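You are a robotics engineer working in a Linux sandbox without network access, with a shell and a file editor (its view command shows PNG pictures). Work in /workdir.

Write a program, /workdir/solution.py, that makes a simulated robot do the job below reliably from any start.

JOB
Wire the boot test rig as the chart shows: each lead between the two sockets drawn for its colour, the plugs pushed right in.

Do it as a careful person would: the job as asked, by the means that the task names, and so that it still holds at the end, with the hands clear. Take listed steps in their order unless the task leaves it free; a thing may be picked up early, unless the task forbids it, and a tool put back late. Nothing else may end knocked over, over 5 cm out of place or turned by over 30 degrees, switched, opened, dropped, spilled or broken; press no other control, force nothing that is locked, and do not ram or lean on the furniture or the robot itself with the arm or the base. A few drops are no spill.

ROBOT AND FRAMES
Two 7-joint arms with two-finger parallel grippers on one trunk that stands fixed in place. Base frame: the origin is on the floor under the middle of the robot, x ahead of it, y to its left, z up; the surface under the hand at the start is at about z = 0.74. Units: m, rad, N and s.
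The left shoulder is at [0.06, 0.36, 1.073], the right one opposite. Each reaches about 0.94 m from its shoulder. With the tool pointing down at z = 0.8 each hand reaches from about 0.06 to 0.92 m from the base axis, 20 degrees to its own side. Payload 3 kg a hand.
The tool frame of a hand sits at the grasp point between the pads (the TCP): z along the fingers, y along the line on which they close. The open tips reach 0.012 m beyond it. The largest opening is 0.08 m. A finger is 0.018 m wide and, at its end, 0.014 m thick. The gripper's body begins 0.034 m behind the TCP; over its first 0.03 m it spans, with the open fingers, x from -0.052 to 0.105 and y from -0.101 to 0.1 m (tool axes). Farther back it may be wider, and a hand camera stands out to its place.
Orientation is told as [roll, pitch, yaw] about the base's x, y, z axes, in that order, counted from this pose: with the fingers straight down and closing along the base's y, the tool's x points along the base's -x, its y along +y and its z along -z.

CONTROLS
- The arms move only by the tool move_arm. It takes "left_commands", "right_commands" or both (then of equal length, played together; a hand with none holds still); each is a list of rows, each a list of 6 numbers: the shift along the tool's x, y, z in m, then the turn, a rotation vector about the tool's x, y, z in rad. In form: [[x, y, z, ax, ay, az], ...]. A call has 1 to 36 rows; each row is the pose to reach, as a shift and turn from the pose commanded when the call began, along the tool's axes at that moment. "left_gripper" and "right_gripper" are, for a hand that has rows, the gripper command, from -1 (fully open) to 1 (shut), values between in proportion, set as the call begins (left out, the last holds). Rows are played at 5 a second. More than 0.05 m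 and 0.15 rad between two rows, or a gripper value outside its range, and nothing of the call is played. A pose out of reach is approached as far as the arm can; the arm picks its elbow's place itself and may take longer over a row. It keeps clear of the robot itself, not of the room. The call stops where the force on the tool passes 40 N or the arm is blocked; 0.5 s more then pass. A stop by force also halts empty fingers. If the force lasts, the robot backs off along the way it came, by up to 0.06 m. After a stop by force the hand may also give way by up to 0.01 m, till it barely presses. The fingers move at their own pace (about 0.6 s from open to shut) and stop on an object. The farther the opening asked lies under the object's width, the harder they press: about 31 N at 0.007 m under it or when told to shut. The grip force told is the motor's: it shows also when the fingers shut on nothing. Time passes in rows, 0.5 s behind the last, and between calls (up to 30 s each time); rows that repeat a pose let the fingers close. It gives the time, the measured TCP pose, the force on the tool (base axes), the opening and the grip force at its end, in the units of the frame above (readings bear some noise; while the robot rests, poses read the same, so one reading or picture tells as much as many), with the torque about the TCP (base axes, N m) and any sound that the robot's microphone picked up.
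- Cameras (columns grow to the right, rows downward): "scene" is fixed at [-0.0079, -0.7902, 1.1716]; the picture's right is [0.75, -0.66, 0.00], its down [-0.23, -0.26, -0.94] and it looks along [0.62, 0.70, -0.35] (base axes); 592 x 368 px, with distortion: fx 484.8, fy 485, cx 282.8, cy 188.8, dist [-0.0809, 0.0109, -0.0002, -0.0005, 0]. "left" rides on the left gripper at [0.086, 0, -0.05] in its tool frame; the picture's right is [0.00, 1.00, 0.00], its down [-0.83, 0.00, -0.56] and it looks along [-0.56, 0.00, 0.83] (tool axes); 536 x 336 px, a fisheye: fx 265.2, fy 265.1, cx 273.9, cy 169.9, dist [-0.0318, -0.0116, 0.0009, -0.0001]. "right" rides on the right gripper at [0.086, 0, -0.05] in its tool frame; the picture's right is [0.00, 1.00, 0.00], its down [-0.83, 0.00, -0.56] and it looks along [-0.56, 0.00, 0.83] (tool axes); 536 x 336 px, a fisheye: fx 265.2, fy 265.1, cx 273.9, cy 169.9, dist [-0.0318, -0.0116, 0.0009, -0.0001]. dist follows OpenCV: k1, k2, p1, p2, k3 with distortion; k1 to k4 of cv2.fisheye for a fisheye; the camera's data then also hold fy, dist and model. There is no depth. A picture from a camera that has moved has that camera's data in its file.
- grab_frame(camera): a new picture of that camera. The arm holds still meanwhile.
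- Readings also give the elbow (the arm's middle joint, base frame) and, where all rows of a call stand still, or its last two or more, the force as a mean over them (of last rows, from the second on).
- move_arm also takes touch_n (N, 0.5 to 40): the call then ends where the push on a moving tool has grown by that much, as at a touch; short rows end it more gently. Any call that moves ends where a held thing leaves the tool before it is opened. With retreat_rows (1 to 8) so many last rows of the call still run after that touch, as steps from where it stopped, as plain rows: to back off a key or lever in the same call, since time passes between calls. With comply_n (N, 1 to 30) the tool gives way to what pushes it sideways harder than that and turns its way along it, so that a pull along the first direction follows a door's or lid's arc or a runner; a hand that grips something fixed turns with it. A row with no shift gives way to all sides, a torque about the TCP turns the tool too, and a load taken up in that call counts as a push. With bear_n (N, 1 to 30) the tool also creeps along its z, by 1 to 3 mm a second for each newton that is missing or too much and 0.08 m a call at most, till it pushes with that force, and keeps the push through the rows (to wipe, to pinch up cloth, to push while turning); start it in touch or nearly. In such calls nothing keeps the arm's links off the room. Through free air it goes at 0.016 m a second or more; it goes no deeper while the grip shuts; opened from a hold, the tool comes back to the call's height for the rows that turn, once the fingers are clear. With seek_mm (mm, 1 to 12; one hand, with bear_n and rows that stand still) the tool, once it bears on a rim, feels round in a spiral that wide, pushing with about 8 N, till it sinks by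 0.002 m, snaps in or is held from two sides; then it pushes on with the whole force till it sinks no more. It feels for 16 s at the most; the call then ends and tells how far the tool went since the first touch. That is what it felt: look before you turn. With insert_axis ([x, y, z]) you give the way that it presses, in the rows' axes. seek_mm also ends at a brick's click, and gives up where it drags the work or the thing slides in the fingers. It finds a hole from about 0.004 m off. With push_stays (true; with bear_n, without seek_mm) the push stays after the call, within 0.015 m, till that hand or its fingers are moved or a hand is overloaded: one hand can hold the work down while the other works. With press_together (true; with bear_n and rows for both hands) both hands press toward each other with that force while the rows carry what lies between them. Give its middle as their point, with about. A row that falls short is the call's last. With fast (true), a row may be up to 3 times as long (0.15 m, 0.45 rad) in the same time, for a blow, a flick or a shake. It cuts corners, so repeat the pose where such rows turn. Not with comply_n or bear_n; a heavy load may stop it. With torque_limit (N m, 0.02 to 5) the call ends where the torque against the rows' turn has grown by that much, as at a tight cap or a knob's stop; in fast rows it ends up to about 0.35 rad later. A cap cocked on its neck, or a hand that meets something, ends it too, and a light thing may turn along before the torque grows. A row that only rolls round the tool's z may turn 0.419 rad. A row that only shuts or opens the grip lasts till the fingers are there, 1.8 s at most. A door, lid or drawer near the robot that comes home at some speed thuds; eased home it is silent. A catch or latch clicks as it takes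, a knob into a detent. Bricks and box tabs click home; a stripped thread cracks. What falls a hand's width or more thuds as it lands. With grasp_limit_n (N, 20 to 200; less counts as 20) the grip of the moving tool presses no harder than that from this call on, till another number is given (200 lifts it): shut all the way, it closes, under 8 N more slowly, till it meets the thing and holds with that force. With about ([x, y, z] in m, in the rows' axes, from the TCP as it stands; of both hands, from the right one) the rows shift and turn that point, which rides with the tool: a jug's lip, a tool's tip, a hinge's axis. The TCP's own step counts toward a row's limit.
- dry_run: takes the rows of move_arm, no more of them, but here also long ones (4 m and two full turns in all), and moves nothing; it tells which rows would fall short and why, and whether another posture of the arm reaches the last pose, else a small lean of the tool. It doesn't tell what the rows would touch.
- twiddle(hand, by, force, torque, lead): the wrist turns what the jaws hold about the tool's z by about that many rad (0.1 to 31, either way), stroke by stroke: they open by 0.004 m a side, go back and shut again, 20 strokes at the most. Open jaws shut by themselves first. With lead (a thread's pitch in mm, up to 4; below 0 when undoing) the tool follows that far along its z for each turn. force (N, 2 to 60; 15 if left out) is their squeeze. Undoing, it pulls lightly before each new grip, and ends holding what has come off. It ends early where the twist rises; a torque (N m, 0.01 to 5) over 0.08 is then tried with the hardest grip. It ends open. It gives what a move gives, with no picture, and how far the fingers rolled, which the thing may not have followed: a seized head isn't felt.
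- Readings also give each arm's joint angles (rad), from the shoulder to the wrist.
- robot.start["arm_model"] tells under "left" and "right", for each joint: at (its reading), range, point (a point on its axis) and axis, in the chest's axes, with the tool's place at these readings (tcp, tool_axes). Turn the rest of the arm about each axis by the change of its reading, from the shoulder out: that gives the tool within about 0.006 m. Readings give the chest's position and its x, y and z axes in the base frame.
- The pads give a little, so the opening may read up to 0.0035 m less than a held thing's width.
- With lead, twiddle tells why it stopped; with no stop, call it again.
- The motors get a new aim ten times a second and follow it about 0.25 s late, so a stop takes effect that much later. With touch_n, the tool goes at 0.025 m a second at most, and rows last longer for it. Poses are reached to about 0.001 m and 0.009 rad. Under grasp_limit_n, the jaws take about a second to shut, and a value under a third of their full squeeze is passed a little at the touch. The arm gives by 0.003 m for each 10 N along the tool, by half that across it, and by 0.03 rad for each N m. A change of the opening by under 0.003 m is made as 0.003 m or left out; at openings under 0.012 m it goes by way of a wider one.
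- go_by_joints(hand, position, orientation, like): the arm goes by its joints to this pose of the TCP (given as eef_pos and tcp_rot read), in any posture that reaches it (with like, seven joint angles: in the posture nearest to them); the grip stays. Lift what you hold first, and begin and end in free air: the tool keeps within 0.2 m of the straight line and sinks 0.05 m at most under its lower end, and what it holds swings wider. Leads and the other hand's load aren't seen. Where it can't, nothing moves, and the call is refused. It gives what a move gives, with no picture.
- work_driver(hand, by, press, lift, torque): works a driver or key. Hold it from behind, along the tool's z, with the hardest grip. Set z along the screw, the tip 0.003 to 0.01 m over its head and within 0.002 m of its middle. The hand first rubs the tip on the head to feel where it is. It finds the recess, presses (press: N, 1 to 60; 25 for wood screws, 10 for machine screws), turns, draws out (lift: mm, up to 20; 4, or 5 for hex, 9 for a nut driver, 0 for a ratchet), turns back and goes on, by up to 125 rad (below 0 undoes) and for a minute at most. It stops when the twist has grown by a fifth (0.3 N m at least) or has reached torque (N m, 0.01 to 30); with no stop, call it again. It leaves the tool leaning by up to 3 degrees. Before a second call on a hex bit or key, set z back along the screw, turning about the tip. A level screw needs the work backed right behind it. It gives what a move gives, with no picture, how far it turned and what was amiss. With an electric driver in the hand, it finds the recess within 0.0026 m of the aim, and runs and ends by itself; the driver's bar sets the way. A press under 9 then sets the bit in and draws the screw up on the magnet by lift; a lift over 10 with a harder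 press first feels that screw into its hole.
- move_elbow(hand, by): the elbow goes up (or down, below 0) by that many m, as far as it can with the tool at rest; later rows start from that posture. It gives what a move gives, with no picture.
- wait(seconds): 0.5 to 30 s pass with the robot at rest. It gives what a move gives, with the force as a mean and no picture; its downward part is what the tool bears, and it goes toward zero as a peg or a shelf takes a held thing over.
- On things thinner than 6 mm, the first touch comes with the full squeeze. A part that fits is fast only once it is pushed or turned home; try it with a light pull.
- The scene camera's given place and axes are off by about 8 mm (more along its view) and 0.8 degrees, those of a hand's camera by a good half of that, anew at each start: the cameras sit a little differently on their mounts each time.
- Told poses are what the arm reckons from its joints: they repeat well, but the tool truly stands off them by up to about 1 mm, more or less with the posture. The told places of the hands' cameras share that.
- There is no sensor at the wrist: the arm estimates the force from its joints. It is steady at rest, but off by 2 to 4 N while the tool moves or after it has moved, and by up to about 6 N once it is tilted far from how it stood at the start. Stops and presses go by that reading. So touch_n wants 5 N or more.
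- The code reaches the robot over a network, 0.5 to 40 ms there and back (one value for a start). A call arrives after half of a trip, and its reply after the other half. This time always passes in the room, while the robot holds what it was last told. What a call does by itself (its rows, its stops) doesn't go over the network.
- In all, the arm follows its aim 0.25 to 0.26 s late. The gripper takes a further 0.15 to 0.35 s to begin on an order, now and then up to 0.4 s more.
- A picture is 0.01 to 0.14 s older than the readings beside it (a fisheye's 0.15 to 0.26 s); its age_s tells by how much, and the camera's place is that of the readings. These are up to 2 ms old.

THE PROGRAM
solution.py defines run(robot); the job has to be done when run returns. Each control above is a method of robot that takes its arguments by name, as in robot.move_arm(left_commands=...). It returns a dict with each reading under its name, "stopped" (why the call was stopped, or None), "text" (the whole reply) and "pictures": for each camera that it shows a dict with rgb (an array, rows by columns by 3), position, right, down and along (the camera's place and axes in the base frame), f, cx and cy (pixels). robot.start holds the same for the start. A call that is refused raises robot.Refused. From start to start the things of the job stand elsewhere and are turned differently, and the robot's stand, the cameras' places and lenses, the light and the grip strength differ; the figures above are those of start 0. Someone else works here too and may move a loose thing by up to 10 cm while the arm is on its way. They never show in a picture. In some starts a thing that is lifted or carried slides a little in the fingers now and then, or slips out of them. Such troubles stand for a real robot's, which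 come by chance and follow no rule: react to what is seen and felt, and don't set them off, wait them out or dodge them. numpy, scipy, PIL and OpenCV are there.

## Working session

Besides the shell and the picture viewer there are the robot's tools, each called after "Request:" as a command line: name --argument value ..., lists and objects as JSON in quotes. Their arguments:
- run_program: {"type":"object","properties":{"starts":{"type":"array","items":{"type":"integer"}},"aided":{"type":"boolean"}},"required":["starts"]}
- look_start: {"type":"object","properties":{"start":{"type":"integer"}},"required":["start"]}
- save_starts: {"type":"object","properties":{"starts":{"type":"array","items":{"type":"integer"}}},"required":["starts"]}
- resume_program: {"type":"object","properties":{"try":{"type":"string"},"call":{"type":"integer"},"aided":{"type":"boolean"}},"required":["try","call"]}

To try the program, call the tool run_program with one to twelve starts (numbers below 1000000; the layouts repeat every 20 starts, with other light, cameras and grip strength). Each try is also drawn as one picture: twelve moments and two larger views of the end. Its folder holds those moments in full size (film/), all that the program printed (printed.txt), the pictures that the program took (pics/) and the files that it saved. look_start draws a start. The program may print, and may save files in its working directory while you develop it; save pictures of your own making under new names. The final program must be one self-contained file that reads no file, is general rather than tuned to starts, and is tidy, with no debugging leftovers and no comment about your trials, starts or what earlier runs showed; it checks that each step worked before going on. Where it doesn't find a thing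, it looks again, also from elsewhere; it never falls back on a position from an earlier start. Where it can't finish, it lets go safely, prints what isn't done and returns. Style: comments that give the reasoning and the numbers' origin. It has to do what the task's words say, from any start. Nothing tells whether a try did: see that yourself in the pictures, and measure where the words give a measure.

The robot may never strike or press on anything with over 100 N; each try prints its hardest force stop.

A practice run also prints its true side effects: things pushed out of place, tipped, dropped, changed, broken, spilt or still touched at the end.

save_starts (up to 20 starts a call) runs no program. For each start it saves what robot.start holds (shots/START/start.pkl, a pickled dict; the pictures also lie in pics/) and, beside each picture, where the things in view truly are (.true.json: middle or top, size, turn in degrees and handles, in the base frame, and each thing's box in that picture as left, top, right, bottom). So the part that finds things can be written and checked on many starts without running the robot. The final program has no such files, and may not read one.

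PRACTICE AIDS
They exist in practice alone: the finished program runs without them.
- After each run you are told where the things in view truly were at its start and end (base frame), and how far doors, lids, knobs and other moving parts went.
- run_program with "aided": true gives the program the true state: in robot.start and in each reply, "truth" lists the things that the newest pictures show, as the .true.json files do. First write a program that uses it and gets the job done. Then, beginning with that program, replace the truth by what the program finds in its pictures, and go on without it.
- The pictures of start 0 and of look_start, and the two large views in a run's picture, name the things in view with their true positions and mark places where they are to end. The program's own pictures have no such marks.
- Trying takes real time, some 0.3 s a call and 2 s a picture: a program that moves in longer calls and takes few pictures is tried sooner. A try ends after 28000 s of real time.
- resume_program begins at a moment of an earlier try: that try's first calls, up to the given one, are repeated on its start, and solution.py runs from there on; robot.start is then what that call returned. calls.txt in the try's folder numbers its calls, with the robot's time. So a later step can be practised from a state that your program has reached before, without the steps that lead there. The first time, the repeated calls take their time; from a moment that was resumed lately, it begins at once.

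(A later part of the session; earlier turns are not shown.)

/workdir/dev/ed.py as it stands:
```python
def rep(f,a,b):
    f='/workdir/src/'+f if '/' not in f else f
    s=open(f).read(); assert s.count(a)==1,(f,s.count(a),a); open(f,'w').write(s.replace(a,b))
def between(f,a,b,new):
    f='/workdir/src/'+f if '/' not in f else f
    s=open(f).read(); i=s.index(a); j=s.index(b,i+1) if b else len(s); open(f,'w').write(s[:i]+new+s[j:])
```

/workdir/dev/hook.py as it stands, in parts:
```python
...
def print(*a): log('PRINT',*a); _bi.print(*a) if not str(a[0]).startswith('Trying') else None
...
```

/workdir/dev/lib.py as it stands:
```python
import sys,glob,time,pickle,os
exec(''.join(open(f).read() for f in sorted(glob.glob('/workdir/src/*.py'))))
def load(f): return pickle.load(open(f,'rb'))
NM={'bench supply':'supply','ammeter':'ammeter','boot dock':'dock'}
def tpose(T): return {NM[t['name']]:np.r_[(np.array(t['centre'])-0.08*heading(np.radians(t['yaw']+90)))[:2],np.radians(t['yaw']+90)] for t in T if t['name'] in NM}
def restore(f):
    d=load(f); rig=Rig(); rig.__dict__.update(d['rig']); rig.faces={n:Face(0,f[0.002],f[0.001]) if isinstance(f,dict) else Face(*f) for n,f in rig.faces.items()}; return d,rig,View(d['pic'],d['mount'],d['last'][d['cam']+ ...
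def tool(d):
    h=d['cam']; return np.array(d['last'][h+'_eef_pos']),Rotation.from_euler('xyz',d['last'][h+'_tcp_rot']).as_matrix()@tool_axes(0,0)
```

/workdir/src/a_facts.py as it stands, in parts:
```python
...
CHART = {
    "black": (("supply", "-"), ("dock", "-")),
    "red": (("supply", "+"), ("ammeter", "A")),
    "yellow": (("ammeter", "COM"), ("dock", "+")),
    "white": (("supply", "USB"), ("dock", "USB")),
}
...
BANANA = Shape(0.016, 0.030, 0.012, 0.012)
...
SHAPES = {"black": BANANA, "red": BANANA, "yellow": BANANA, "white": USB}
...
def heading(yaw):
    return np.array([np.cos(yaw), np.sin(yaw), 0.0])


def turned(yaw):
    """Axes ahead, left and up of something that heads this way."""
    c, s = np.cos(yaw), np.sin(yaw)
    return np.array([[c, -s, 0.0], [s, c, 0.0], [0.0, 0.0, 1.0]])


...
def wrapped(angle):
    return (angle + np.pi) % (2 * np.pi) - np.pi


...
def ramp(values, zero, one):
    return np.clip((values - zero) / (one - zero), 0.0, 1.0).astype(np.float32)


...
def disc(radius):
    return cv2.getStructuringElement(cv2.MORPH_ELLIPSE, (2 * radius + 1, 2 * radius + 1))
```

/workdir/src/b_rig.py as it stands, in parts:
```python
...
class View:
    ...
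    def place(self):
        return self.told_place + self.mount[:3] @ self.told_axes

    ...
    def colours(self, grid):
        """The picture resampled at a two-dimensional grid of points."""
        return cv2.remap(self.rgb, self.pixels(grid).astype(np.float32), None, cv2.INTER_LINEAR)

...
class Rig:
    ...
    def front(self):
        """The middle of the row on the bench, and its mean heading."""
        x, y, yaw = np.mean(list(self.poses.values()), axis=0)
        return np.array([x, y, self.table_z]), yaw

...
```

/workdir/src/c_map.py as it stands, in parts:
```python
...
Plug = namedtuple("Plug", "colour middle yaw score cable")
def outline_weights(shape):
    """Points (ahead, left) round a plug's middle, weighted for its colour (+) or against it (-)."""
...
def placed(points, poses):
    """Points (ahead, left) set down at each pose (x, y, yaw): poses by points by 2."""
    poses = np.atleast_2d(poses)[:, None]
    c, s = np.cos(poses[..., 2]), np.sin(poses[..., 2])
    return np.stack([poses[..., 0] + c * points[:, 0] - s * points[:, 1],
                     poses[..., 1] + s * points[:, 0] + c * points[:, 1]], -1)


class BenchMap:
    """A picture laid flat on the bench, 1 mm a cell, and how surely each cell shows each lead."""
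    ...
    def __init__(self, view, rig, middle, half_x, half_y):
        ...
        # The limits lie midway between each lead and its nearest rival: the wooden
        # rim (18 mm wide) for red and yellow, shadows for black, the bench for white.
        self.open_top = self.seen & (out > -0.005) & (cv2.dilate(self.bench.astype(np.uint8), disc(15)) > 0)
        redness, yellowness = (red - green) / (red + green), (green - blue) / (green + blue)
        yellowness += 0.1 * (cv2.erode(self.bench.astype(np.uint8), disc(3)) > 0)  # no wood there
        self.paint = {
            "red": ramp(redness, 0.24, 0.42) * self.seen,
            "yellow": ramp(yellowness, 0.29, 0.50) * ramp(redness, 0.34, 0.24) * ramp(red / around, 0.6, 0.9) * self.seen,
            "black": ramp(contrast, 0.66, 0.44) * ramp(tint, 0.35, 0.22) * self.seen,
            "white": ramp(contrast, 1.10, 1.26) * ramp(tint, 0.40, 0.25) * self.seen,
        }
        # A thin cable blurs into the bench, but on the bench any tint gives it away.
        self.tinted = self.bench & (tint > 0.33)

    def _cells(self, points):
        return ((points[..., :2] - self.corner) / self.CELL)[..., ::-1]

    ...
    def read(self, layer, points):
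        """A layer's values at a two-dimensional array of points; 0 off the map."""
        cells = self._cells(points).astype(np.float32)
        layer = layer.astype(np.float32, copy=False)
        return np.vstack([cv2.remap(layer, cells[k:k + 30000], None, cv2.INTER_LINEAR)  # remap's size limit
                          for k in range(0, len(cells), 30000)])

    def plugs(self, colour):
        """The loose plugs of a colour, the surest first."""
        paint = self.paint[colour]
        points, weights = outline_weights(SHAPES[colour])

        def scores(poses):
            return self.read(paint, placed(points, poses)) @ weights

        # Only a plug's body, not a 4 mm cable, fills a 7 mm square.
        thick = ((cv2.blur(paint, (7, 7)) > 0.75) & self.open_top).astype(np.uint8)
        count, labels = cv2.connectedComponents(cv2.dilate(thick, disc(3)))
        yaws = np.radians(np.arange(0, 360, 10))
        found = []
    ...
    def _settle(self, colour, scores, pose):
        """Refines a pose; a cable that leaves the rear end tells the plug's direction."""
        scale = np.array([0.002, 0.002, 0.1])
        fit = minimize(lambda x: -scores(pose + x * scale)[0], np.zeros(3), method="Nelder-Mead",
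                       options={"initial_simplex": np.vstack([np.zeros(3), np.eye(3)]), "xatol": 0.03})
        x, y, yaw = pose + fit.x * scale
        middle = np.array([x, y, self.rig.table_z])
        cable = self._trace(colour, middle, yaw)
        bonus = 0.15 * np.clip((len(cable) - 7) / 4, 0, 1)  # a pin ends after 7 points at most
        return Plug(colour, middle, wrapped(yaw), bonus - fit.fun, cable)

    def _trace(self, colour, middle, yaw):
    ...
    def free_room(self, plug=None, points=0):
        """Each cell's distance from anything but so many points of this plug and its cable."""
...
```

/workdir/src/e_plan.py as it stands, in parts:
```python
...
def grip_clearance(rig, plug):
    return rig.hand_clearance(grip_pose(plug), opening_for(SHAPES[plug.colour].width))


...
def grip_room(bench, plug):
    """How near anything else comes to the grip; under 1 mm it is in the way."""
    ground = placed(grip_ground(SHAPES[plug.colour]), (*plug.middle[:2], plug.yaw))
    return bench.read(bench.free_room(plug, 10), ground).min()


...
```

View /workdir/v/a.png

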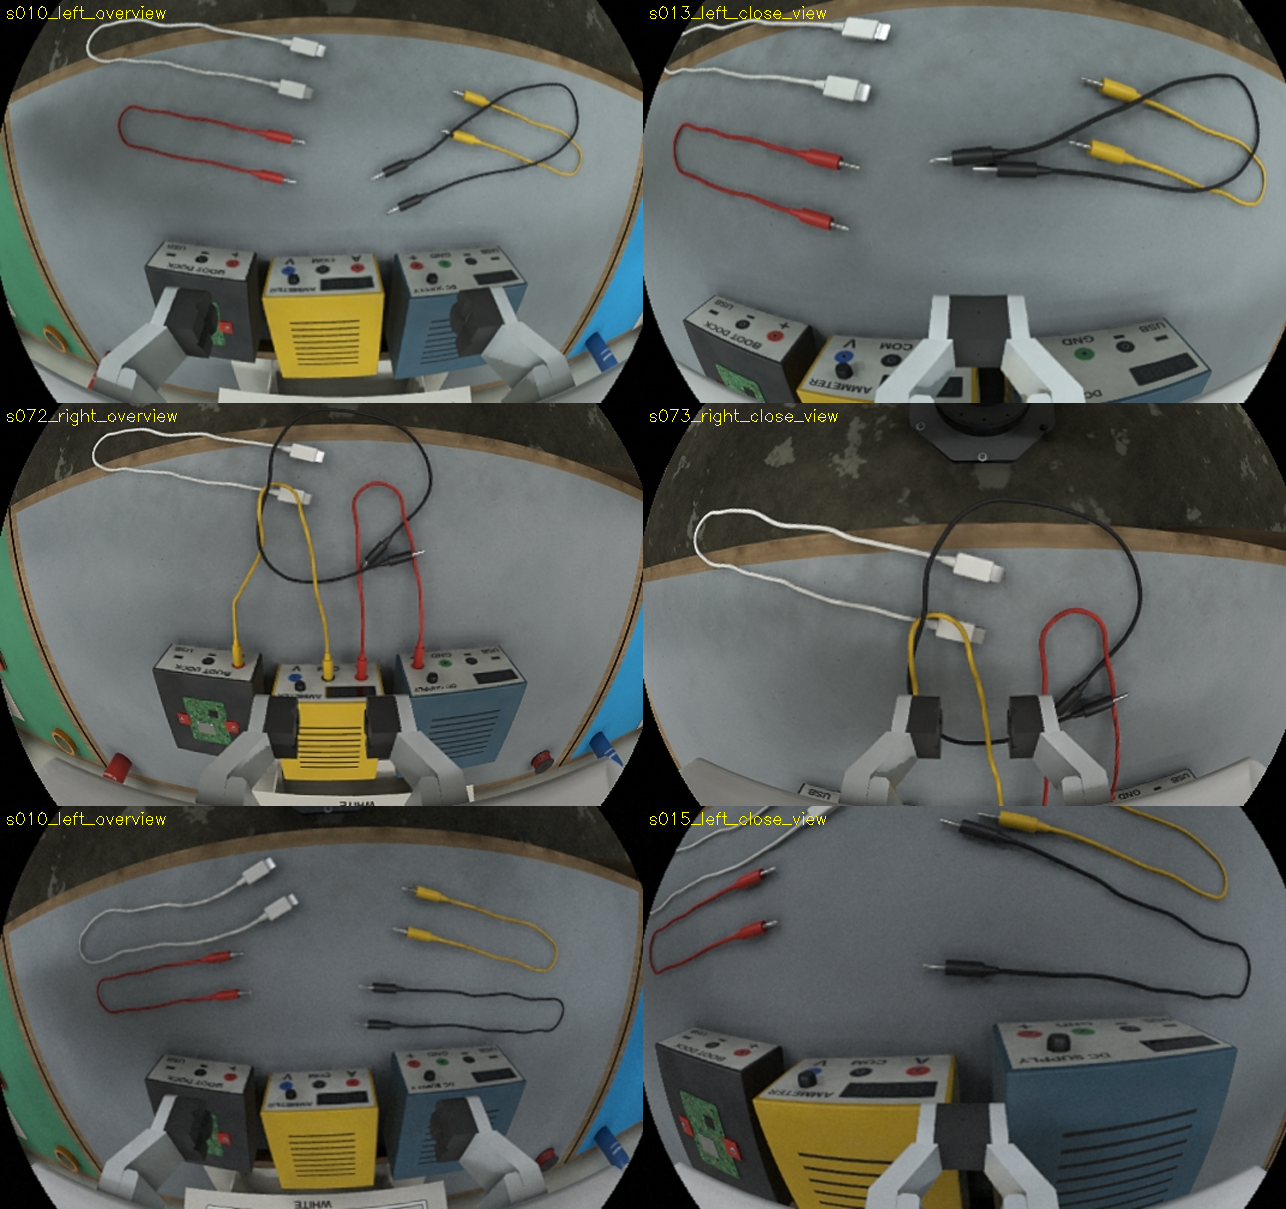

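```bash
cd /workdir && awk '/^PLUG_IN  <yellow \[0.645/{f=1} f{print} /^PUSH_HOME/{if(f&&++n==2)exit}' runs/008_start3/log.txt | grep -v "PIC" | sed -E "s/\{'left_gripper'/{g/; s/ r\[[^]]*\]//" | cut -c1-150; echo; awk '/^PLUG_IN  <red \[0.651/{f=1} f&&/^FEEL/{g=1} g{print} /^PUSH_HOME/{if(f)exit}' runs/008_start3/log.txt | grep -v "PIC" | sed -E "s/ r\[[^]]*\]//" | cut -c1-150
```

```text
PLUG_IN  <yellow [0.645, -0.043] -17 s1.08 n25 err -1.0 0.1 z8.8 -1d t77> (ammeter COM)
TOUCH_DOWN [0.639, -0.042, 0.754, -0.29, 0.436] 0.0210
  #279 567.5 l n10 {g: 0.48} p[0.6382, -0.0419, 0.8747] F[0.2, -0.4, 2.1] w0.0207  
  #280 572.8 l n24 {'touch_n': 10.0} p[0.6395, -0.0415, 0.758] F[1.2, -2.5, 1.2] w0.0207  
  #281 574.4 l n9 {'touch_n': 6.0} p[0.6388, -0.0413, 0.7549] F[0.1, -1.9, 1.3] w0.0207  STOP 5 (left): touch
  #282 575.9 l n4 {g: 1.0} p[0.6388, -0.0414, 0.7549] F[0.1, -1.8, 1.4] w0.0112  
  #283 578.0 l n8  p[0.639, -0.0413, 0.874] F[0.6, 0.0, 0.5] w0.0112  
INSERT (ammeter COM) yellow
  #284 580.0 l n7  p[0.6444, -0.0173, 0.8748] F[0.2, -1.4, 2.2] w0.0112  
  inhand [-0.9  0.3  1.9] 78
  follow  ammeter -> True 0.78 dz 0.6 err 0.9 1.0 -1.1d
  #286 582.2 l n7  p[0.6797, -0.0178, 0.8122] F[-0.2, -1.1, 1.5] w0.0112  
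  inhand [-1.2  0.6  1.5] 78
  follow  ammeter -> True 0.70 dz 0.1 err 0.8 0.6 -1.1d
  #288 584.6 l n7 {'touch_n': 10.0} p[0.6933, -0.0176, 0.7837] F[0.3, -0.2, 1.7] w0.0112  
FEEL_IN [0.724, -0.017, 0.783, 0.019, 0.436]
  #289 585.7 l n3 {'touch_n': 10.0} p[0.7008, -0.0132, 0.7819] F[1.5, -1.2, 1.6] w0.0112  
  #290 588.7 l n27 {'touch_n': 6.0} p[0.71, -0.0133, 0.783] F[0.3, -1.4, 1.7] w0.0112  STOP 12 (left): touch
  #291 590.1 l n4  p[0.7069, -0.017, 0.7827] F[0.5, -1.4, 2.0] w0.0112  
  #292 591.9 l n21 {'touch_n': 6.0} p[0.71, -0.0173, 0.7822] F[-0.5, -1.5, 1.7] w0.0112  STOP 6 (left): touch
  #293 593.0 l n3  p[0.7067, -0.0174, 0.7814] F[0.7, -1.7, 1.1] w0.0112  
  #294 594.9 l n21 {'touch_n': 6.0} p[0.7102, -0.0174, 0.781] F[0.5, -2.4, 1.8] w0.0112  STOP 7 (left): touch
  #295 596.0 l n3  p[0.7075, -0.0176, 0.7854] F[1.3, -1.6, 0.8] w0.0112  
  #296 597.9 l n20 {'touch_n': 6.0} p[0.7106, -0.0167, 0.7848] F[0.8, -1.5, 0.7] w0.0112  STOP 7 (left): touch
  #297 599.0 l n3  p[0.7068, -0.0191, 0.7817] F[1.8, -0.5, 1.4] w0.0112  
  #298 600.7 l n21 {'touch_n': 6.0} p[0.7099, -0.0195, 0.7818] F[0.9, -0.3, 1.6] w0.0112  STOP 6 (left): touch
  #299 602.1 l n4  p[0.707, -0.0153, 0.782] F[1.0, -0.7, 1.2] w0.0112  
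  #300 603.9 l n21 {'touch_n': 6.0} p[0.71, -0.0151, 0.7816] F[-0.8, -1.1, 0.3] w0.0112  STOP 7 (left): touch
  #301 605.3 l n4  p[0.707, -0.0199, 0.7838] F[0.8, -1.0, 1.5] w0.0112  
  #302 607.2 l n21 {'touch_n': 6.0} p[0.7099, -0.0203, 0.783] F[0.1, -1.1, 0.8] w0.0112  STOP 7 (left): touch
  #303 608.6 l n4  p[0.7069, -0.0151, 0.7849] F[0.4, -2.0, 1.1] w0.0112  
  #304 610.5 l n21 {'touch_n': 6.0} p[0.7101, -0.0153, 0.7841] F[-0.3, -2.1, 1.3] w0.0112  STOP 7 (left): touch
  #305 611.8 l n4  p[0.7067, -0.0173, 0.7782] F[0.3, -2.1, 1.5] w0.0112  
  #306 613.8 l n21 {'touch_n': 6.0} p[0.7104, -0.0171, 0.7793] F[-0.4, -2.0, 0.5] w0.0112  STOP 7 (left): touch
  #307 615.1 l n4  p[0.707, -0.017, 0.7867] F[1.1, -1.5, 1.1] w0.0112  
  #308 617.9 l n21 {'touch_n': 6.0} p[0.7143, -0.017, 0.7861] F[-0.1, -1.2, 0.9] w0.0112  STOP 11 (left): touch
  felt True [6.1 0.2 3.3]
PRESS 0.0195 0.0590
  #309 618.8 l n2  p[0.7144, -0.0171, 0.7862] F[-12.0, 1.6, 2.2] w0.0112  
  #310 619.7 l n2  p[0.7144, -0.0173, 0.7862] F[-23.7, 4.0, 4.4] w0.0112  
  #311 620.6 l n2  p[0.7147, -0.0176, 0.786] F[-34.1, 4.7, 6.8] w0.0112  
  #312 621.6 l n2  p[0.7151, -0.0177, 0.786] F[-35.9, 4.7, 7.0] w0.0112  
  #313 622.5 l n2  p[0.715, -0.0171, 0.7856] F[0.3, -3.5, -0.8] w0.0112  
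  #314 624.2 l n4 {g: 0.4} p[0.7158, -0.0158, 0.7864] F[1.5, -0.9, 1.2] w0.0241  
  #315 625.7 l n5  p[0.7163, -0.0161, 0.8263] F[1.2, 0.3, 1.5] w0.0241  
  #316 626.7 l n2  p[0.7157, -0.0164, 0.8734] F[1.5, -1.0, 0.4] w0.0241  
  #317 628.8 l n8  p[0.7059, 0.0328, 0.8879] F[1.1, -1.7, 1.1] w0.0241  
  follow  ammeter -> True 0.90 dz 0.2 err 0.3 0.8 -0.6d
  gap (ammeter COM) yellow 1 -> 0.0125 true [12.5, 1.0, 2.0]
PUSH_HOME (ammeter COM) yellow 0.0125
  #320 631.0 l n7 {g: 0.4} p[0.6882, -0.0184, 0.874] F[0.7, -1.0, 1.4] w0.0241  
  #321 635.4 l n19 {'touch_n': 10.0} p[0.6882, -0.0176, 0.7813] F[1.1, -0.8, 1.1] w0.0241  
  #322 637.1 l n4 {g: 1.0} p[0.6882, -0.0175, 0.7813] F[0.8, -0.7, 1.4] w0.0025  
PRESS 0.0104 0.0555
  #323 638.0 l n2  p[0.6906, -0.0177, 0.7812] F[-4.2, -0.7, 2.0] w0.0025  
  #324 638.9 l n2  p[0.6913, -0.0186, 0.7812] F[-11.0, 0.6, 3.8] w0.0025  
  #325 639.9 l n2  p[0.6922, -0.0193, 0.7816] F[-20.3, 1.5, 6.1] w0.0025  
  #326 640.8 l n2  p[0.6932, -0.0193, 0.782] F[-28.9, 4.6, 8.3] w0.0025  
  #327 641.7 l n2  p[0.6934, -0.0194, 0.782] F[-35.3, 5.6, 9.1] w0.0025  
  #328 642.6 l n2  p[0.6926, -0.0178, 0.7807] F[-6.3, -0.5, 2.8] w0.0025  
  #329 645.6 l n4 {g: 0.4} p[0.6909, -0.0184, 0.7817] F[2.1, -0.5, 0.5] w0.0244  
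  #330 647.1 l n5  p[0.6953, -0.0163, 0.8209] F[1.6, -2.0, 1.2] w0.0244  
  #331 648.1 l n2  p[0.6952, -0.0164, 0.8737] F[1.3, -1.2, 0.0] w0.0244  
  #332 650.2 l n8  p[0.7065, 0.033, 0.8874] F[-0.1, -1.9, 1.1] w0.0244  
  follow  ammeter -> True 0.89 dz 0.9 err 0.3 1.0 -0.6d
  gap (ammeter COM) yellow 1 -> 0.0105 true [10.5, 1.0, 2.0]
  #334 652.2 l n6  p[0.7074, -0.068, 0.8876] F[-0.1, -1.2, 0.8] w0.0244  
  follow  ammeter -> True 0.92 dz -0.1 err 0.6 0.7 -0.6d
  gap (ammeter COM) yellow -1 -> 0.0100 true [10.5, 1.0, 2.0]
PUSH_HOME (ammeter COM) yellow 0.0100

FEEL_IN [0.709, 0.021, 0.782, 0.072, 0.436]
  #173 375.0 r n3 {'touch_n': 10.0} p[0.6851, 0.0244, 0.7814] F[-1.6, -3.6, -0.3] w0.0109  
  #174 377.8 r n27 {'touch_n': 6.0} p[0.6934, 0.0251, 0.7817] F[-3.5, -1.0, -1.7] w0.0109  STOP 11 (right): touch
  #175 379.1 r n4  p[0.6906, 0.0199, 0.7818] F[-0.7, -1.2, -0.1] w0.0109  
  #176 380.9 r n22 {'touch_n': 6.0} p[0.6951, 0.0204, 0.7819] F[-2.3, -0.8, -1.3] w0.0109  STOP 6 (right): touch
  #177 382.2 r n4  p[0.691, 0.0205, 0.7796] F[-0.7, -0.8, 0.2] w0.0109  
  #178 384.0 r n21 {'touch_n': 6.0} p[0.6939, 0.0205, 0.7792] F[-3.9, -3.1, -1.3] w0.0109  STOP 6 (right): touch
  #179 385.4 r n4  p[0.6901, 0.0196, 0.7846] F[-1.2, -1.6, -1.9] w0.0109  
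  #180 387.5 r n22 {'touch_n': 6.0} p[0.695, 0.02, 0.7838] F[-2.8, -1.7, -2.2] w0.0109  STOP 8 (right): touch
  #181 388.9 r n4  p[0.6913, 0.0182, 0.7814] F[-1.0, -1.3, -0.8] w0.0109  
  #182 391.6 r n21 {'touch_n': 6.0} p[0.6991, 0.0204, 0.7819] F[-2.7, 0.3, -2.6] w0.0109  STOP 11 (right): touch
  felt True [ 6.4 -0.3  0. ]
PRESS 0.0716 0.0590
  #183 392.5 r n2  p[0.7009, 0.0208, 0.7817] F[-8.4, -0.7, 0.7] w0.0109  
  #184 393.5 r n2  p[0.7043, 0.0209, 0.7813] F[-9.9, 0.0, -0.1] w0.0109  
  #185 394.4 r n2  p[0.7055, 0.0212, 0.7812] F[-17.4, -3.0, 0.5] w0.0109  
  #186 395.3 r n2  p[0.7088, 0.0226, 0.7812] F[-17.1, 0.4, 1.3] w0.0109  
  #187 396.2 r n2  p[0.7147, 0.0224, 0.781] F[-13.0, 2.0, 0.3] w0.0112  
  #188 397.2 r n2  p[0.7181, 0.0226, 0.781] F[-16.8, -1.6, 4.3] w0.0109  
  #189 398.1 r n2  p[0.7202, 0.0244, 0.7809] F[-18.3, 0.2, 1.3] w0.0112  
  #190 399.0 r n2  p[0.7216, 0.0255, 0.781] F[-27.4, -2.4, 2.6] w0.0112  
  #191 399.9 r n2  p[0.7216, 0.0255, 0.781] F[-37.0, -6.7, 4.8] w0.0112  
  #192 400.9 r n2  p[0.7204, 0.0236, 0.7811] F[-4.0, 3.5, -1.9] w0.0112  
  #193 403.0 r n4 {'right_gripper': 0.4} p[0.7204, 0.0236, 0.7811] F[0.0, -1.7, -1.6] w0.0241  
  #194 404.5 r n5  p[0.7221, 0.0203, 0.8204] F[-0.6, -1.6, -2.0] w0.0241  
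  #195 405.5 r n2  p[0.7217, 0.0205, 0.8739] F[-2.2, -2.5, -2.3] w0.0241  
  #196 407.6 r n8  p[0.6952, -0.0299, 0.8866] F[-1.4, -1.2, -1.9] w0.0241  
  follow  ammeter -> True 0.95 dz -0.8 err 0.3 0.4 0.1d
  gap (ammeter A) red -1 -> 0.0040 true [3.8, 0.3, 1.0]
PUSH_HOME (ammeter A) red 0.0040
```

```bash
cd /workdir && for s in 0 1 2 3; do grep -E "^  (felt|inhand)" runs/008_start$s/log.txt | awk '/inhand/{a=$0} /felt/{print a, $0}' | sed 's/  */ /g'; echo; done; grep -h "^  follow" runs/008_start*/log.txt | awk '$5!="True"' | head
```

```text
 inhand [ 0.3 -0.1 -0.5] 90 felt True [ 5. -0. -0.2]
 inhand [-0.4 -0.3 0.7] 84 felt True [5.9 0.3 1.7]
 inhand [-0.2 0.1 0. ] 90 felt True [ 5.7 -0.2 -0.2]
 inhand [-0.2 0.1 -0.2] 89 felt True [ 5.4 -0.7 -0.1]
 inhand [ 0.2 0.3 -0.1] 90 felt True [6.7 0.1 0. ]
 inhand [-0.4 -0.1 0.2] 89 felt True [ 2.3 -0.6 -0.3]
 inhand [-1.2 0.3 0.5] 90 felt True [ 3.3 0. -0.4]

 inhand [-0.4 -0.4 0.9] 82 felt True [ 6.6 -0.2 2.7]
 inhand [ 1.6 -0.5 0.8] 94 felt True [ 1.3 0.2 -0.8]
 inhand [ 0.3 0. -0.7] 90 felt True [5.6 0.3 0.3]
 inhand [-0.2 0.5 1.9] 77 felt True [ 5.5 -0.2 4.4]
 inhand [-0. -0.8 1.4] 84 felt True [ 3. -0.8 2.4]
 inhand [-0.1 -0.8 0.1] 94 felt True [ 2.6 -0.1 -0.1]

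 inhand [ 1. 0.2 -0.4] 90 felt True [11.9 -0.2 0. ]
 inhand [ 0.6 -0.1 0.7] 90 felt True [6.2 0.3 0.2]
 inhand [ 1.1 0. -0.7] 90 felt True [ 8.6 -0.3 0.4]
 inhand [-0.9 0. 0.5] 87 felt True [2.3 0. 0.6]
 inhand [ 1. -0.1 -0.5] 90 felt True [ 8.7 -0.3 0.2]
 inhand [-0.1 0.1 0.4] 90 felt True [ 7.2 -0.1 -0.1]
 inhand [ 0. -0.3 0.3] 90 felt True [ 1.4 -0.1 0.5]
 inhand [-0.6 0.1 -0.1] 90 felt True [ 2.8 0.3 -0.1]

 inhand [ 2.2 -0.2 -0.5] 90 felt True [2.9 0.3 1.3]
 inhand [ 0.2 -0.3 0.4] 90 felt True [ 6.4 -0.3 0. ]
 inhand [-1.1 0.1 0. ] 90 felt True [12.3 0.4 -0. ]
 inhand [-1.2 0.6 1.5] 78 felt True [6.1 0.2 3.3]
 inhand [ 0.4 -0.3 -0.7] 90 felt True [ 6. 0.3 -0.1]

  follow  supply -> True 0.85 dz -0.3 err 0.4 -0.6 -0.4d
  follow  ammeter -> True 0.89 dz -0.5 err -0.4 0.2 -0.4d
  follow  dock -> True 0.89 dz 0.1 err -0.7 -0.1 0.1d
  follow  dock -> True 0.84 dz 0.3 err 0.2 0.3 0.2d
  follow  dock -> True 0.83 dz 0.2 err -0.1 0.2 0.1d
  follow  dock -> True 0.92 dz -0.1 err -0.2 1.0 -0.4d
  follow  supply -> True 0.85 dz -0.5 err 1.0 -0.7 -0.3d
  follow  ammeter -> True 0.90 dz -0.7 err 0.0 -0.0 -0.1d
  follow  dock -> True 0.82 dz -0.7 err -0.3 0.2 -0.4d
  follow  supply -> True 0.86 dz -0.7 err 1.0 -0.5 -0.4d
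```

```bash
cd /workdir && cat > dev/t7.py <<'E'
# t7.py pkl colour : plugs, rooms, picture of the obstacle map
exec(open('/workdir/dev/lib.py').read())
ims=[]
for f,col in zip(sys.argv[1::2],sys.argv[2::2]):
    d,rig,view=restore(f); mid,yaw=rig.front()
    if 'overview' in f: b=BenchMap(view,rig,mid+turned(yaw)@[-0.16,0,0],0.24,0.42)
    else: b=BenchMap(view,rig,np.r_[view.place()[:2]+0.02*heading(yaw)[:2],0.74],0.18,0.22)
    P=b.plugs(col)
    xs,ys=[np.arange(n)*b.CELL+c for n,c in zip(b.seen.shape,b.corner)]
    im=np.clip(view.colours(np.stack(np.meshgrid(xs,ys,[rig.table_z+0.005],indexing='ij'),-1)[:,:,0]),0,255).astype(np.uint8)[:,:,::-1].copy()
    im[~b.open_top]//=2
    for p in P:
        print(f[-24:],np.round(p.middle[:2],3),round(np.degrees(p.yaw)),'s%.2f'%p.score,len(p.cable),'clear %.3f room %.3f'%(grip_clearance(rig,p),grip_room(b,p)))
        for q in p.cable: cv2.circle(im,tuple(np.rint(b._cells(q)).astype(int)),1,(0,255,0),-1)
    if P: im[b.free_room(P[0],10)==0]=(255,0,255)
    im=im[::-1,::-1]; s=640/im.shape[1]; im=cv2.resize(im,None,fx=s,fy=s); ims.append(np.pad(im,((0,530-im.shape[0]),(0,0),(0,0))))
if len(ims)%2: ims.append(ims[0]*0)
cv2.imwrite('/workdir/v/a.png',np.vstack([np.hstack(ims[i:i+2]) for i in range(0,len(ims),2)]))
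E
python dev/t7.py runs/008_start3/s010_left_overview.pkl black runs/008_start3/s073_right_close_view.pkl white; awk '/^TOW   <red \[0.527/{f=1} f{print} /^RAKE/{if(f)exit}' runs/008_start2/log.txt | grep -v "PIC\|follow" | sed -E "s/\{'left_gripper'/{g/" | cut -c1-170
```

```text
3/s010_left_overview.pkl [0.657 0.086] -63 s0.91 40 clear 0.000 room 0.018
073_right_close_view.pkl [ 0.477 -0.039] 74 s1.11 40 clear 0.126 room 0.000
073_right_close_view.pkl [ 0.526 -0.055] 76 s0.80 40 clear 0.075 room 0.000
TOW   <red [0.527, -0.039] 79 s1.02 n40 err 0.3 1.1 z6.0 0d t90> (ammeter A)
  hand_for red [0.521, -0.073, 0.752, 1.316, 0.0] [0.521, -0.085, 0.752, -0.122, 0.0] -> right 
TOUCH_DOWN [0.521, -0.073, 0.752, 1.316, 0.0] 0.0130
  #140 251.6 r n14 {'right_gripper': 0.68} p[0.5204, -0.0738, 0.8753] r[0.0, 0.0, 1.32] F[-0.6, -0.1, -0.8] w0.013  
  #141 256.9 r n24 {'touch_n': 10.0} p[0.5206, -0.0719, 0.7559] r[-0.0, -0.01, 1.32] F[-0.1, -1.5, 0.2] w0.013  
  #142 258.7 r n9 {'touch_n': 6.0} p[0.5204, -0.0729, 0.7525] r[0.0, -0.0, 1.31] F[-1.4, -1.2, -0.1] w0.013  STOP 7 (right): touch
  #143 260.4 r n4 {'right_gripper': 1.0} p[0.5204, -0.0727, 0.7525] r[-0.0, 0.0, 1.31] F[-0.8, -1.1, -0.3] w0.0021  
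  #144 265.9 r n25 {'touch_n': 10.0} p[0.5209, -0.0732, 0.8745] r[0.0, 0.0, 1.31] F[-1.0, -2.0, -0.4] w0.0021  
LAY_DOWN [0.521, -0.085, 0.752, -0.122, 0.0] 0.0130
  #145 269.7 r n16  p[0.5216, -0.0841, 0.875] r[0.01, 0.0, -0.12] F[-0.5, 0.0, 0.2] w0.0021  
  #146 275.2 r n25 {'touch_n': 6.0} p[0.5211, -0.0851, 0.7525] r[-0.0, 0.0, -0.13] F[-0.1, -0.5, -1.0] w0.0021  
  #147 281.3 r n4 {'right_gripper': 0.68} p[0.5212, -0.0851, 0.7526] r[-0.0, 0.0, -0.13] F[-0.3, 0.2, -0.8] w0.0132  
  #148 282.8 r n5  p[0.5209, -0.0855, 0.7922] r[-0.0, 0.0, -0.13] F[-1.1, -0.8, -0.5] w0.0132  
  #149 283.9 r n3  p[0.5213, -0.0857, 0.8753] r[-0.0, -0.0, -0.13] F[-1.8, -0.8, -0.5] w0.0132  
  tow -> True 
ADVANCE red
OVERVIEW
  #150 286.0 r n8  p[0.4751, -0.121, 1.0254] r[0.0, 0.18, -0.06] F[-0.6, -0.8, 1.0] w0.0132  
  find_plugs red 1 -> ( (<red [0.613, -0.076] 6 s1.01 n40 err -1.9 0.9 z6.0 -1d t90>)) 
  grip_room <red [0.613, -0.076] 6 s1.01 n40 err -1.9 0.9 z6.0 -1d t90> -> 0.0322 
  choose  (<red [0.613, -0.076] 6 s1.01 n40 err -1.9 0.9 z6.0 -1d t90>) ((ammeter A)) -> (<red [0.613, -0.076] 6 s1.01 n40 err -1.9 0.9 z6.0 -1d t90> (ammeter A)) 
CLOSE_VIEW [0.613, -0.076, 0.74]
  #152 290.3 r n9  p[0.6522, -0.0773, 0.8912] r[0.0, 0.39, -0.04] F[-1.8, -0.9, 0.6] w0.0132  
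  grip_room <red [0.611, -0.075] 6 s1.07 n25 err -0.5 -0.4 z6.0 -1d t90> -> 0.0339 
RAKE  <red [0.611, -0.075] 6 s1.07 n25 err -0.5 -0.4 z6.0 -1d t90>
```

View /workdir/v/a.png

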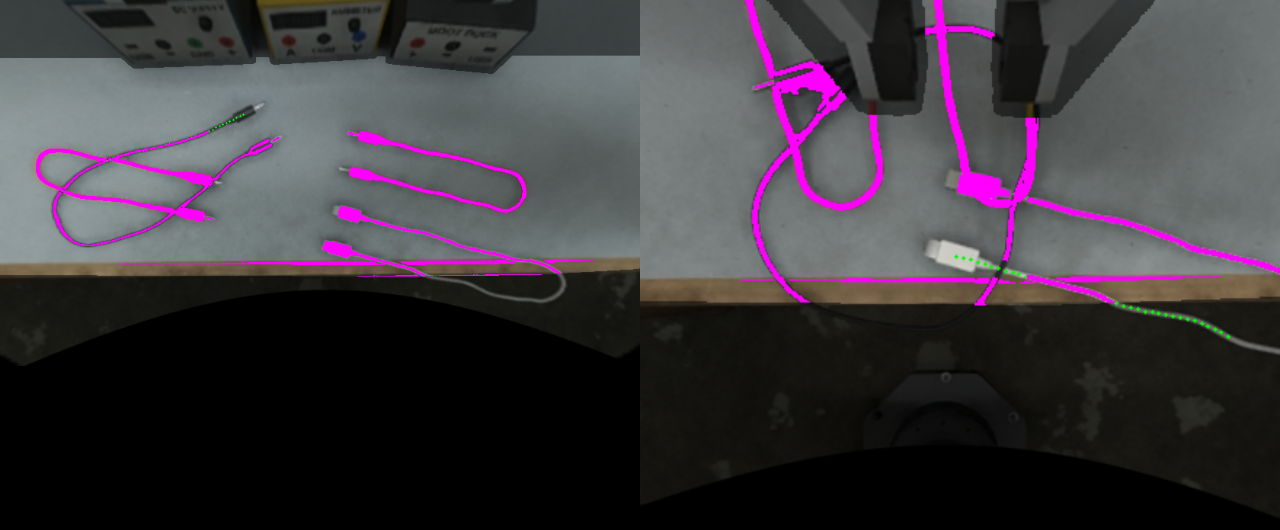

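```bash
cd /workdir && cat > dev/t8.py <<'E'
# t8.py globs : plug detection against truth
exec(open('/workdir/dev/lib.py').read())
from multiprocessing import Pool
def one(f):
    d,rig,view=restore(f); mid,yaw=rig.front(); out=[]
    if not d['truth']: return out
    try:
        if 'overview' in f: b=BenchMap(view,rig,mid+turned(yaw)@[-0.16,0,0],0.24,0.42); R=9
        else: c=np.r_[view.place()[:2]+0.02*heading(yaw)[:2],0.74]; b=BenchMap(view,rig,c,0.18,0.22); R=0.1
    except Setback as e: return [('ERR',f,str(e))]
    for col in CHART:
        T=[t for t in d['truth'] if t['name'].startswith(col) and 'plug' in t['name']]
        if sum(abs(t['centre'][2]-0.774)<0.003 for t in T)==2: continue
        T=[t for t in T if 0.73<t['centre'][2]<0.768]
        P=b.plugs(col)
        for t in T:
            if R<1 and np.linalg.norm((t['centre']-c)[:2])>R or b.read(b.seen,np.array(t['centre'])[None,None])[0,0]<1: continue
            m=[p for p in P if np.linalg.norm((p.middle-t['centre'])[:2])<0.012]
            if not m: out.append(('MISS',f,col,np.round(t['centre'],3))); continue
            e=(t['centre']-m[0].middle)@turned(m[0].yaw)*1000-[0 if col=='white' else 3.5,0,0]
            out.append(('ok' if abs(e[0])<4.5 and abs(e[1])<2.5 or R>1 and abs(e[0])<5.5 else 'OFF',f,col,np.round(e,1),round(m[0].score,2)))
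        for p in P:
            if not any(np.linalg.norm((p.middle-t['centre'])[:2])<0.012 for t in T): out.append(('FALSE',f,col,np.round(p.middle[:2],3),round(p.score,2)))
    return out
F=sorted(f for g in sys.argv[1:] for k in('overview','close_view') for f in glob.glob(f'{g}/s*_{k}.pkl'))
cv2.setNumThreads(1)
with Pool(2) as p: R=sum(p.map(one,F),[])
import collections; print(len(F),collections.Counter(r[0] for r in R))
for col in CHART: print(col,np.percentile([r[4] for r in R if r[0]=='ok' and r[2]==col],[0,5,50]),end='; ')
print(); seen=set()
for r in R:
    k=(r[0],r[1][:17],r[2],str(np.round(r[3],2)) if r[0] in('MISS','FALSE') else '')
    if r[0]!='ok' and k not in seen and len(seen)<int(os.environ.get('N',25)): seen.add(k); print(r[0],r[1][5:-4],*r[2:])
E
time python dev/t8.py 'runs/008_start*'
```

```text
255 Counter({'ok': 586, 'FALSE': 96, 'MISS': 51, 'OFF': 11})
black [0.63  0.702 0.83 ]; red [0.75   0.8245 0.995 ]; yellow [0.88 0.9  1.03]; white [0.8   0.891 1.11 ]; 
FALSE 008_start0/s017_left_overview black [ 0.397 -0.18 ] 0.62
FALSE 008_start0/s018_left_close_view black [ 0.391 -0.175] 0.73
FALSE 008_start0/s018_left_close_view white [ 0.344 -0.23 ] 0.63
FALSE 008_start0/s045_left_close_view yellow [ 0.439 -0.155] 0.64
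FALSE 008_start0/s047_left_close_view yellow [ 0.409 -0.171] 0.67
FALSE 008_start0/s047_left_close_view yellow [ 0.435 -0.149] 0.65
FALSE 008_start0/s058_right_overview yellow [ 0.322 -0.045] 0.81
FALSE 008_start0/s059_right_close_view yellow [ 0.435 -0.145] 0.63
OFF 008_start0/s063_right_overview yellow [6.8 0.8 5.8] 0.82
FALSE 008_start0/s063_right_overview white [0.576 0.093] 0.66
FALSE 008_start0/s078_left_close_view yellow [ 0.475 -0.174] 0.69
FALSE 008_start0/s078_left_close_view yellow [ 0.475 -0.238] 0.66
FALSE 008_start0/s084_left_close_view yellow [ 0.476 -0.175] 0.7
FALSE 008_start1/s011_left_close_view white [ 0.493 -0.091] 0.63
FALSE 008_start1/s034_right_close_view red [0.538 0.083] 0.69
FALSE 008_start1/s034_right_close_view red [0.477 0.073] 0.66
MISS 008_start1/s043_left_overview black [0.539 0.044 0.746]
FALSE 008_start1/s045_left_overview yellow [ 0.622 -0.189] 0.78
OFF 008_start1/s046_left_close_view yellow [-6.8 -0.4  8.5] 0.9
MISS 008_start1/s056_right_overview black [0.63  0.033 0.746]
FALSE 008_start1/s056_right_overview white [0.446 0.18 ] 0.63
FALSE 008_start1/s057_right_close_view black [0.546 0.075] 0.68
FALSE 008_start1/s058_right_overview white [0.47  0.195] 0.63
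FALSE 008_start1/s060_right_overview white [0.491 0.202] 0.64
FALSE 008_start1/s061_right_close_view black [0.632 0.057] 0.74
real	1m7.772s
user	2m6.051s
sys	0m3.926s
```

```bash
cd /workdir && python - <<'E'
s=open('dev/t8.py').read()
s=s.replace("        P=b.plugs(col)\n","""        P=b.plugs(col)
        def crop(c,p=None):
            g=np.stack(np.meshgrid(c[0]-np.linspace(-.04,.04,128),c[1]-np.linspace(-.04,.04,128),[0.745],indexing='ij'),-1)[:,:,0]
            im=np.clip(view.colours(g),0,255).astype(np.uint8)[:,:,::-1].copy()
            if p is not None:
                for k in(0.018,0.03): q=(c-p.middle-k*heading(p.yaw))*1600+64; cv2.circle(im,(int(q[1]),int(q[0])),1,(0,255,0),-1)
            return im
""")
s=s.replace("np.round(t['centre'],3))); continue","np.round(t['centre'],3),0,crop(t['centre']))); continue")
s=s.replace("round(m[0].score,2)))","round(m[0].score,2),crop(t['centre'],m[0])))").replace("round(p.score,2)))","round(p.score,2),crop(p.middle,p)))")
s=s[:s.index("print(); seen")]+"""print(); seen=set(); ims=[]
for r in R:
    if r[0]=='ERR': print(r); continue
    k=(r[0],r[1][:17],r[2],str(np.round(r[3]/2,2)) if r[0] in('MISS','FALSE') else '')
    if r[0]!='ok' and k not in seen and (r[0]!='FALSE' or r[4]>float(os.environ.get('S',0.68))):
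        seen.add(k); im=r[5]; n=r[1].split('/'); cv2.putText(im,f'{r[0][0]} {r[2][0]} {r[4]}',(2,12),0,0.45,(0,255,255),1); cv2.putText(im,f"{n[-2][9:]} {n[-1][1:4]} {n[-1].split('_')[2][0]}",(2,124),0,0.45,(0,255,255),1); ims.append(im)
ims=ims[:60]
while len(ims)%10 or not ims: ims.append(np.zeros((128,128,3),np.uint8))
cv2.imwrite('/workdir/v/a.png',np.vstack([np.hstack(ims[i:i+10]) for i in range(0,len(ims),10)]))
"""
open('dev/t8.py','w').write(s)
E
python dev/t8.py 'runs/008_start*'
```

```text
255 Counter({'ok': 586, 'FALSE': 96, 'MISS': 51, 'OFF': 11})
black [0.63  0.702 0.83 ]; red [0.75   0.8245 0.995 ]; yellow [0.88 0.9  1.03]; white [0.8   0.891 1.11 ]; 
```

View /workdir/v/a.png

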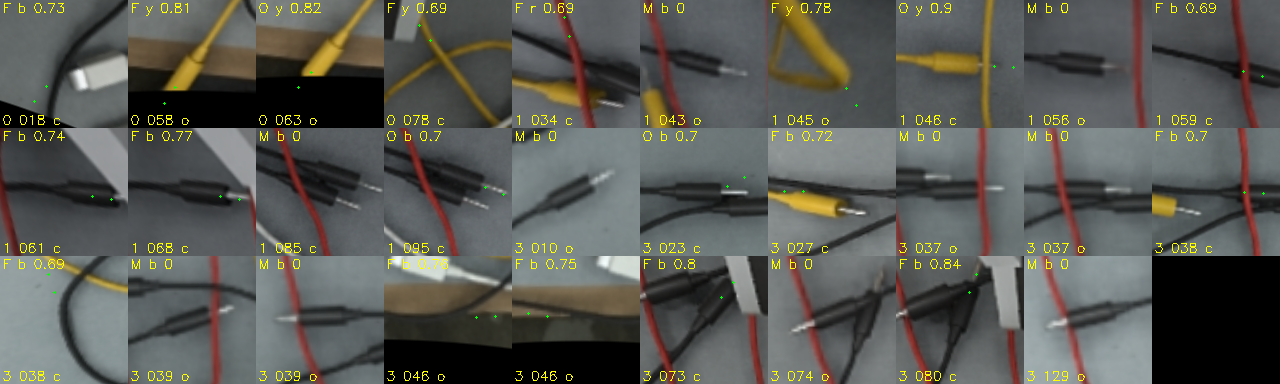

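```bash
cd /workdir && python - <<'E'
exec(open('dev/ed.py').read())
f='src/c_map.py'
rep(f,'''        self.tinted = self.bench & (tint > 0.33)
''','''        self.tinted = (cv2.erode(self.bench.astype(np.uint8), disc(3)) > 0) & (tint > 0.33)
        self.gleam = np.minimum(contrast, rgb.min(2) / around + 0.1).astype(np.float32) * self.seen
''')
rep(f,'''        paint = self.paint[colour]
        points, weights = outline_weights(SHAPES[colour])
''','''        # Bridges what hides a plug's colour: the sheen on its back, or a cable across it.
        crossing = cv2.dilate(sum(paint for other, paint in self.paint.items() if other != colour), disc(1))
        narrow, wide = (cv2.morphologyEx(self.paint[colour], cv2.MORPH_CLOSE, disc(size)) for size in (2, 5))
        paint = np.maximum(narrow if colour == "black" else self.paint[colour], np.minimum(wide, crossing))
        points, weights = outline_weights(SHAPES[colour])
''')
rep(f,'''        return Plug(colour, middle, wrapped(yaw), bonus - fit.fun, cable)
''','''        if SHAPES[colour] is BANANA:
            bonus += self._pin(middle, yaw)
        return Plug(colour, middle, wrapped(yaw), bonus - fit.fun, cable)

    def _pin(self, middle, yaw):
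        """From -0.1 to 0.1, by how brightly a line of metal stands out before a banana plug's body."""
        ahead, left = np.meshgrid(BANANA.length / 2 + np.arange(0.003, 0.013, 0.001), np.arange(-4, 5) * 0.001)
        lines = self.read(self.gleam, placed(np.c_[ahead.ravel(), left.ravel()], (*middle[:2], yaw))).reshape(ahead.shape)
        excess = lines[2:7].max(0) - np.maximum(lines[0], lines[-1])
        return 0.2 * ramp(np.median(excess), 0.03, 0.2) - 0.1
''')
E
python dev/t8.py 'runs/008_start*'
```

```text
255 Counter({'ok': 625, 'FALSE': 36, 'MISS': 19, 'OFF': 4})
black [0.64 0.76 0.98]; red [0.63 0.9  1.07]; yellow [0.78  0.894 1.13 ]; white [0.81   0.9005 1.11  ]; 
```

View /workdir/v/a.png

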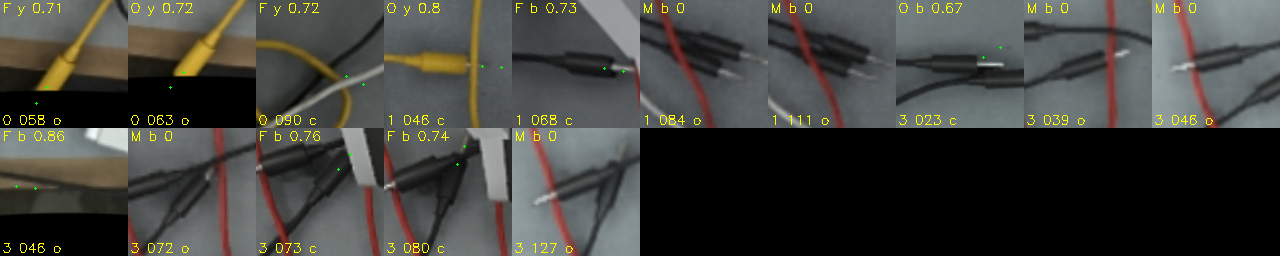

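```bash
cd /workdir && sed -i 's/ramp(contrast, 0.66, 0.44)/ramp(contrast, 0.70, 0.50)/' src/c_map.py && python dev/t8.py 'runs/008_start*'; grep -n "" src/f_job.py | sed -n '1,5p' >/dev/null
```

```text
255 Counter({'ok': 626, 'FALSE': 45, 'MISS': 16, 'OFF': 6})
black [0.63  0.75  1.015]; red [0.63 0.9  1.07]; yellow [0.78  0.894 1.13 ]; white [0.81   0.9005 1.11  ]; 
```

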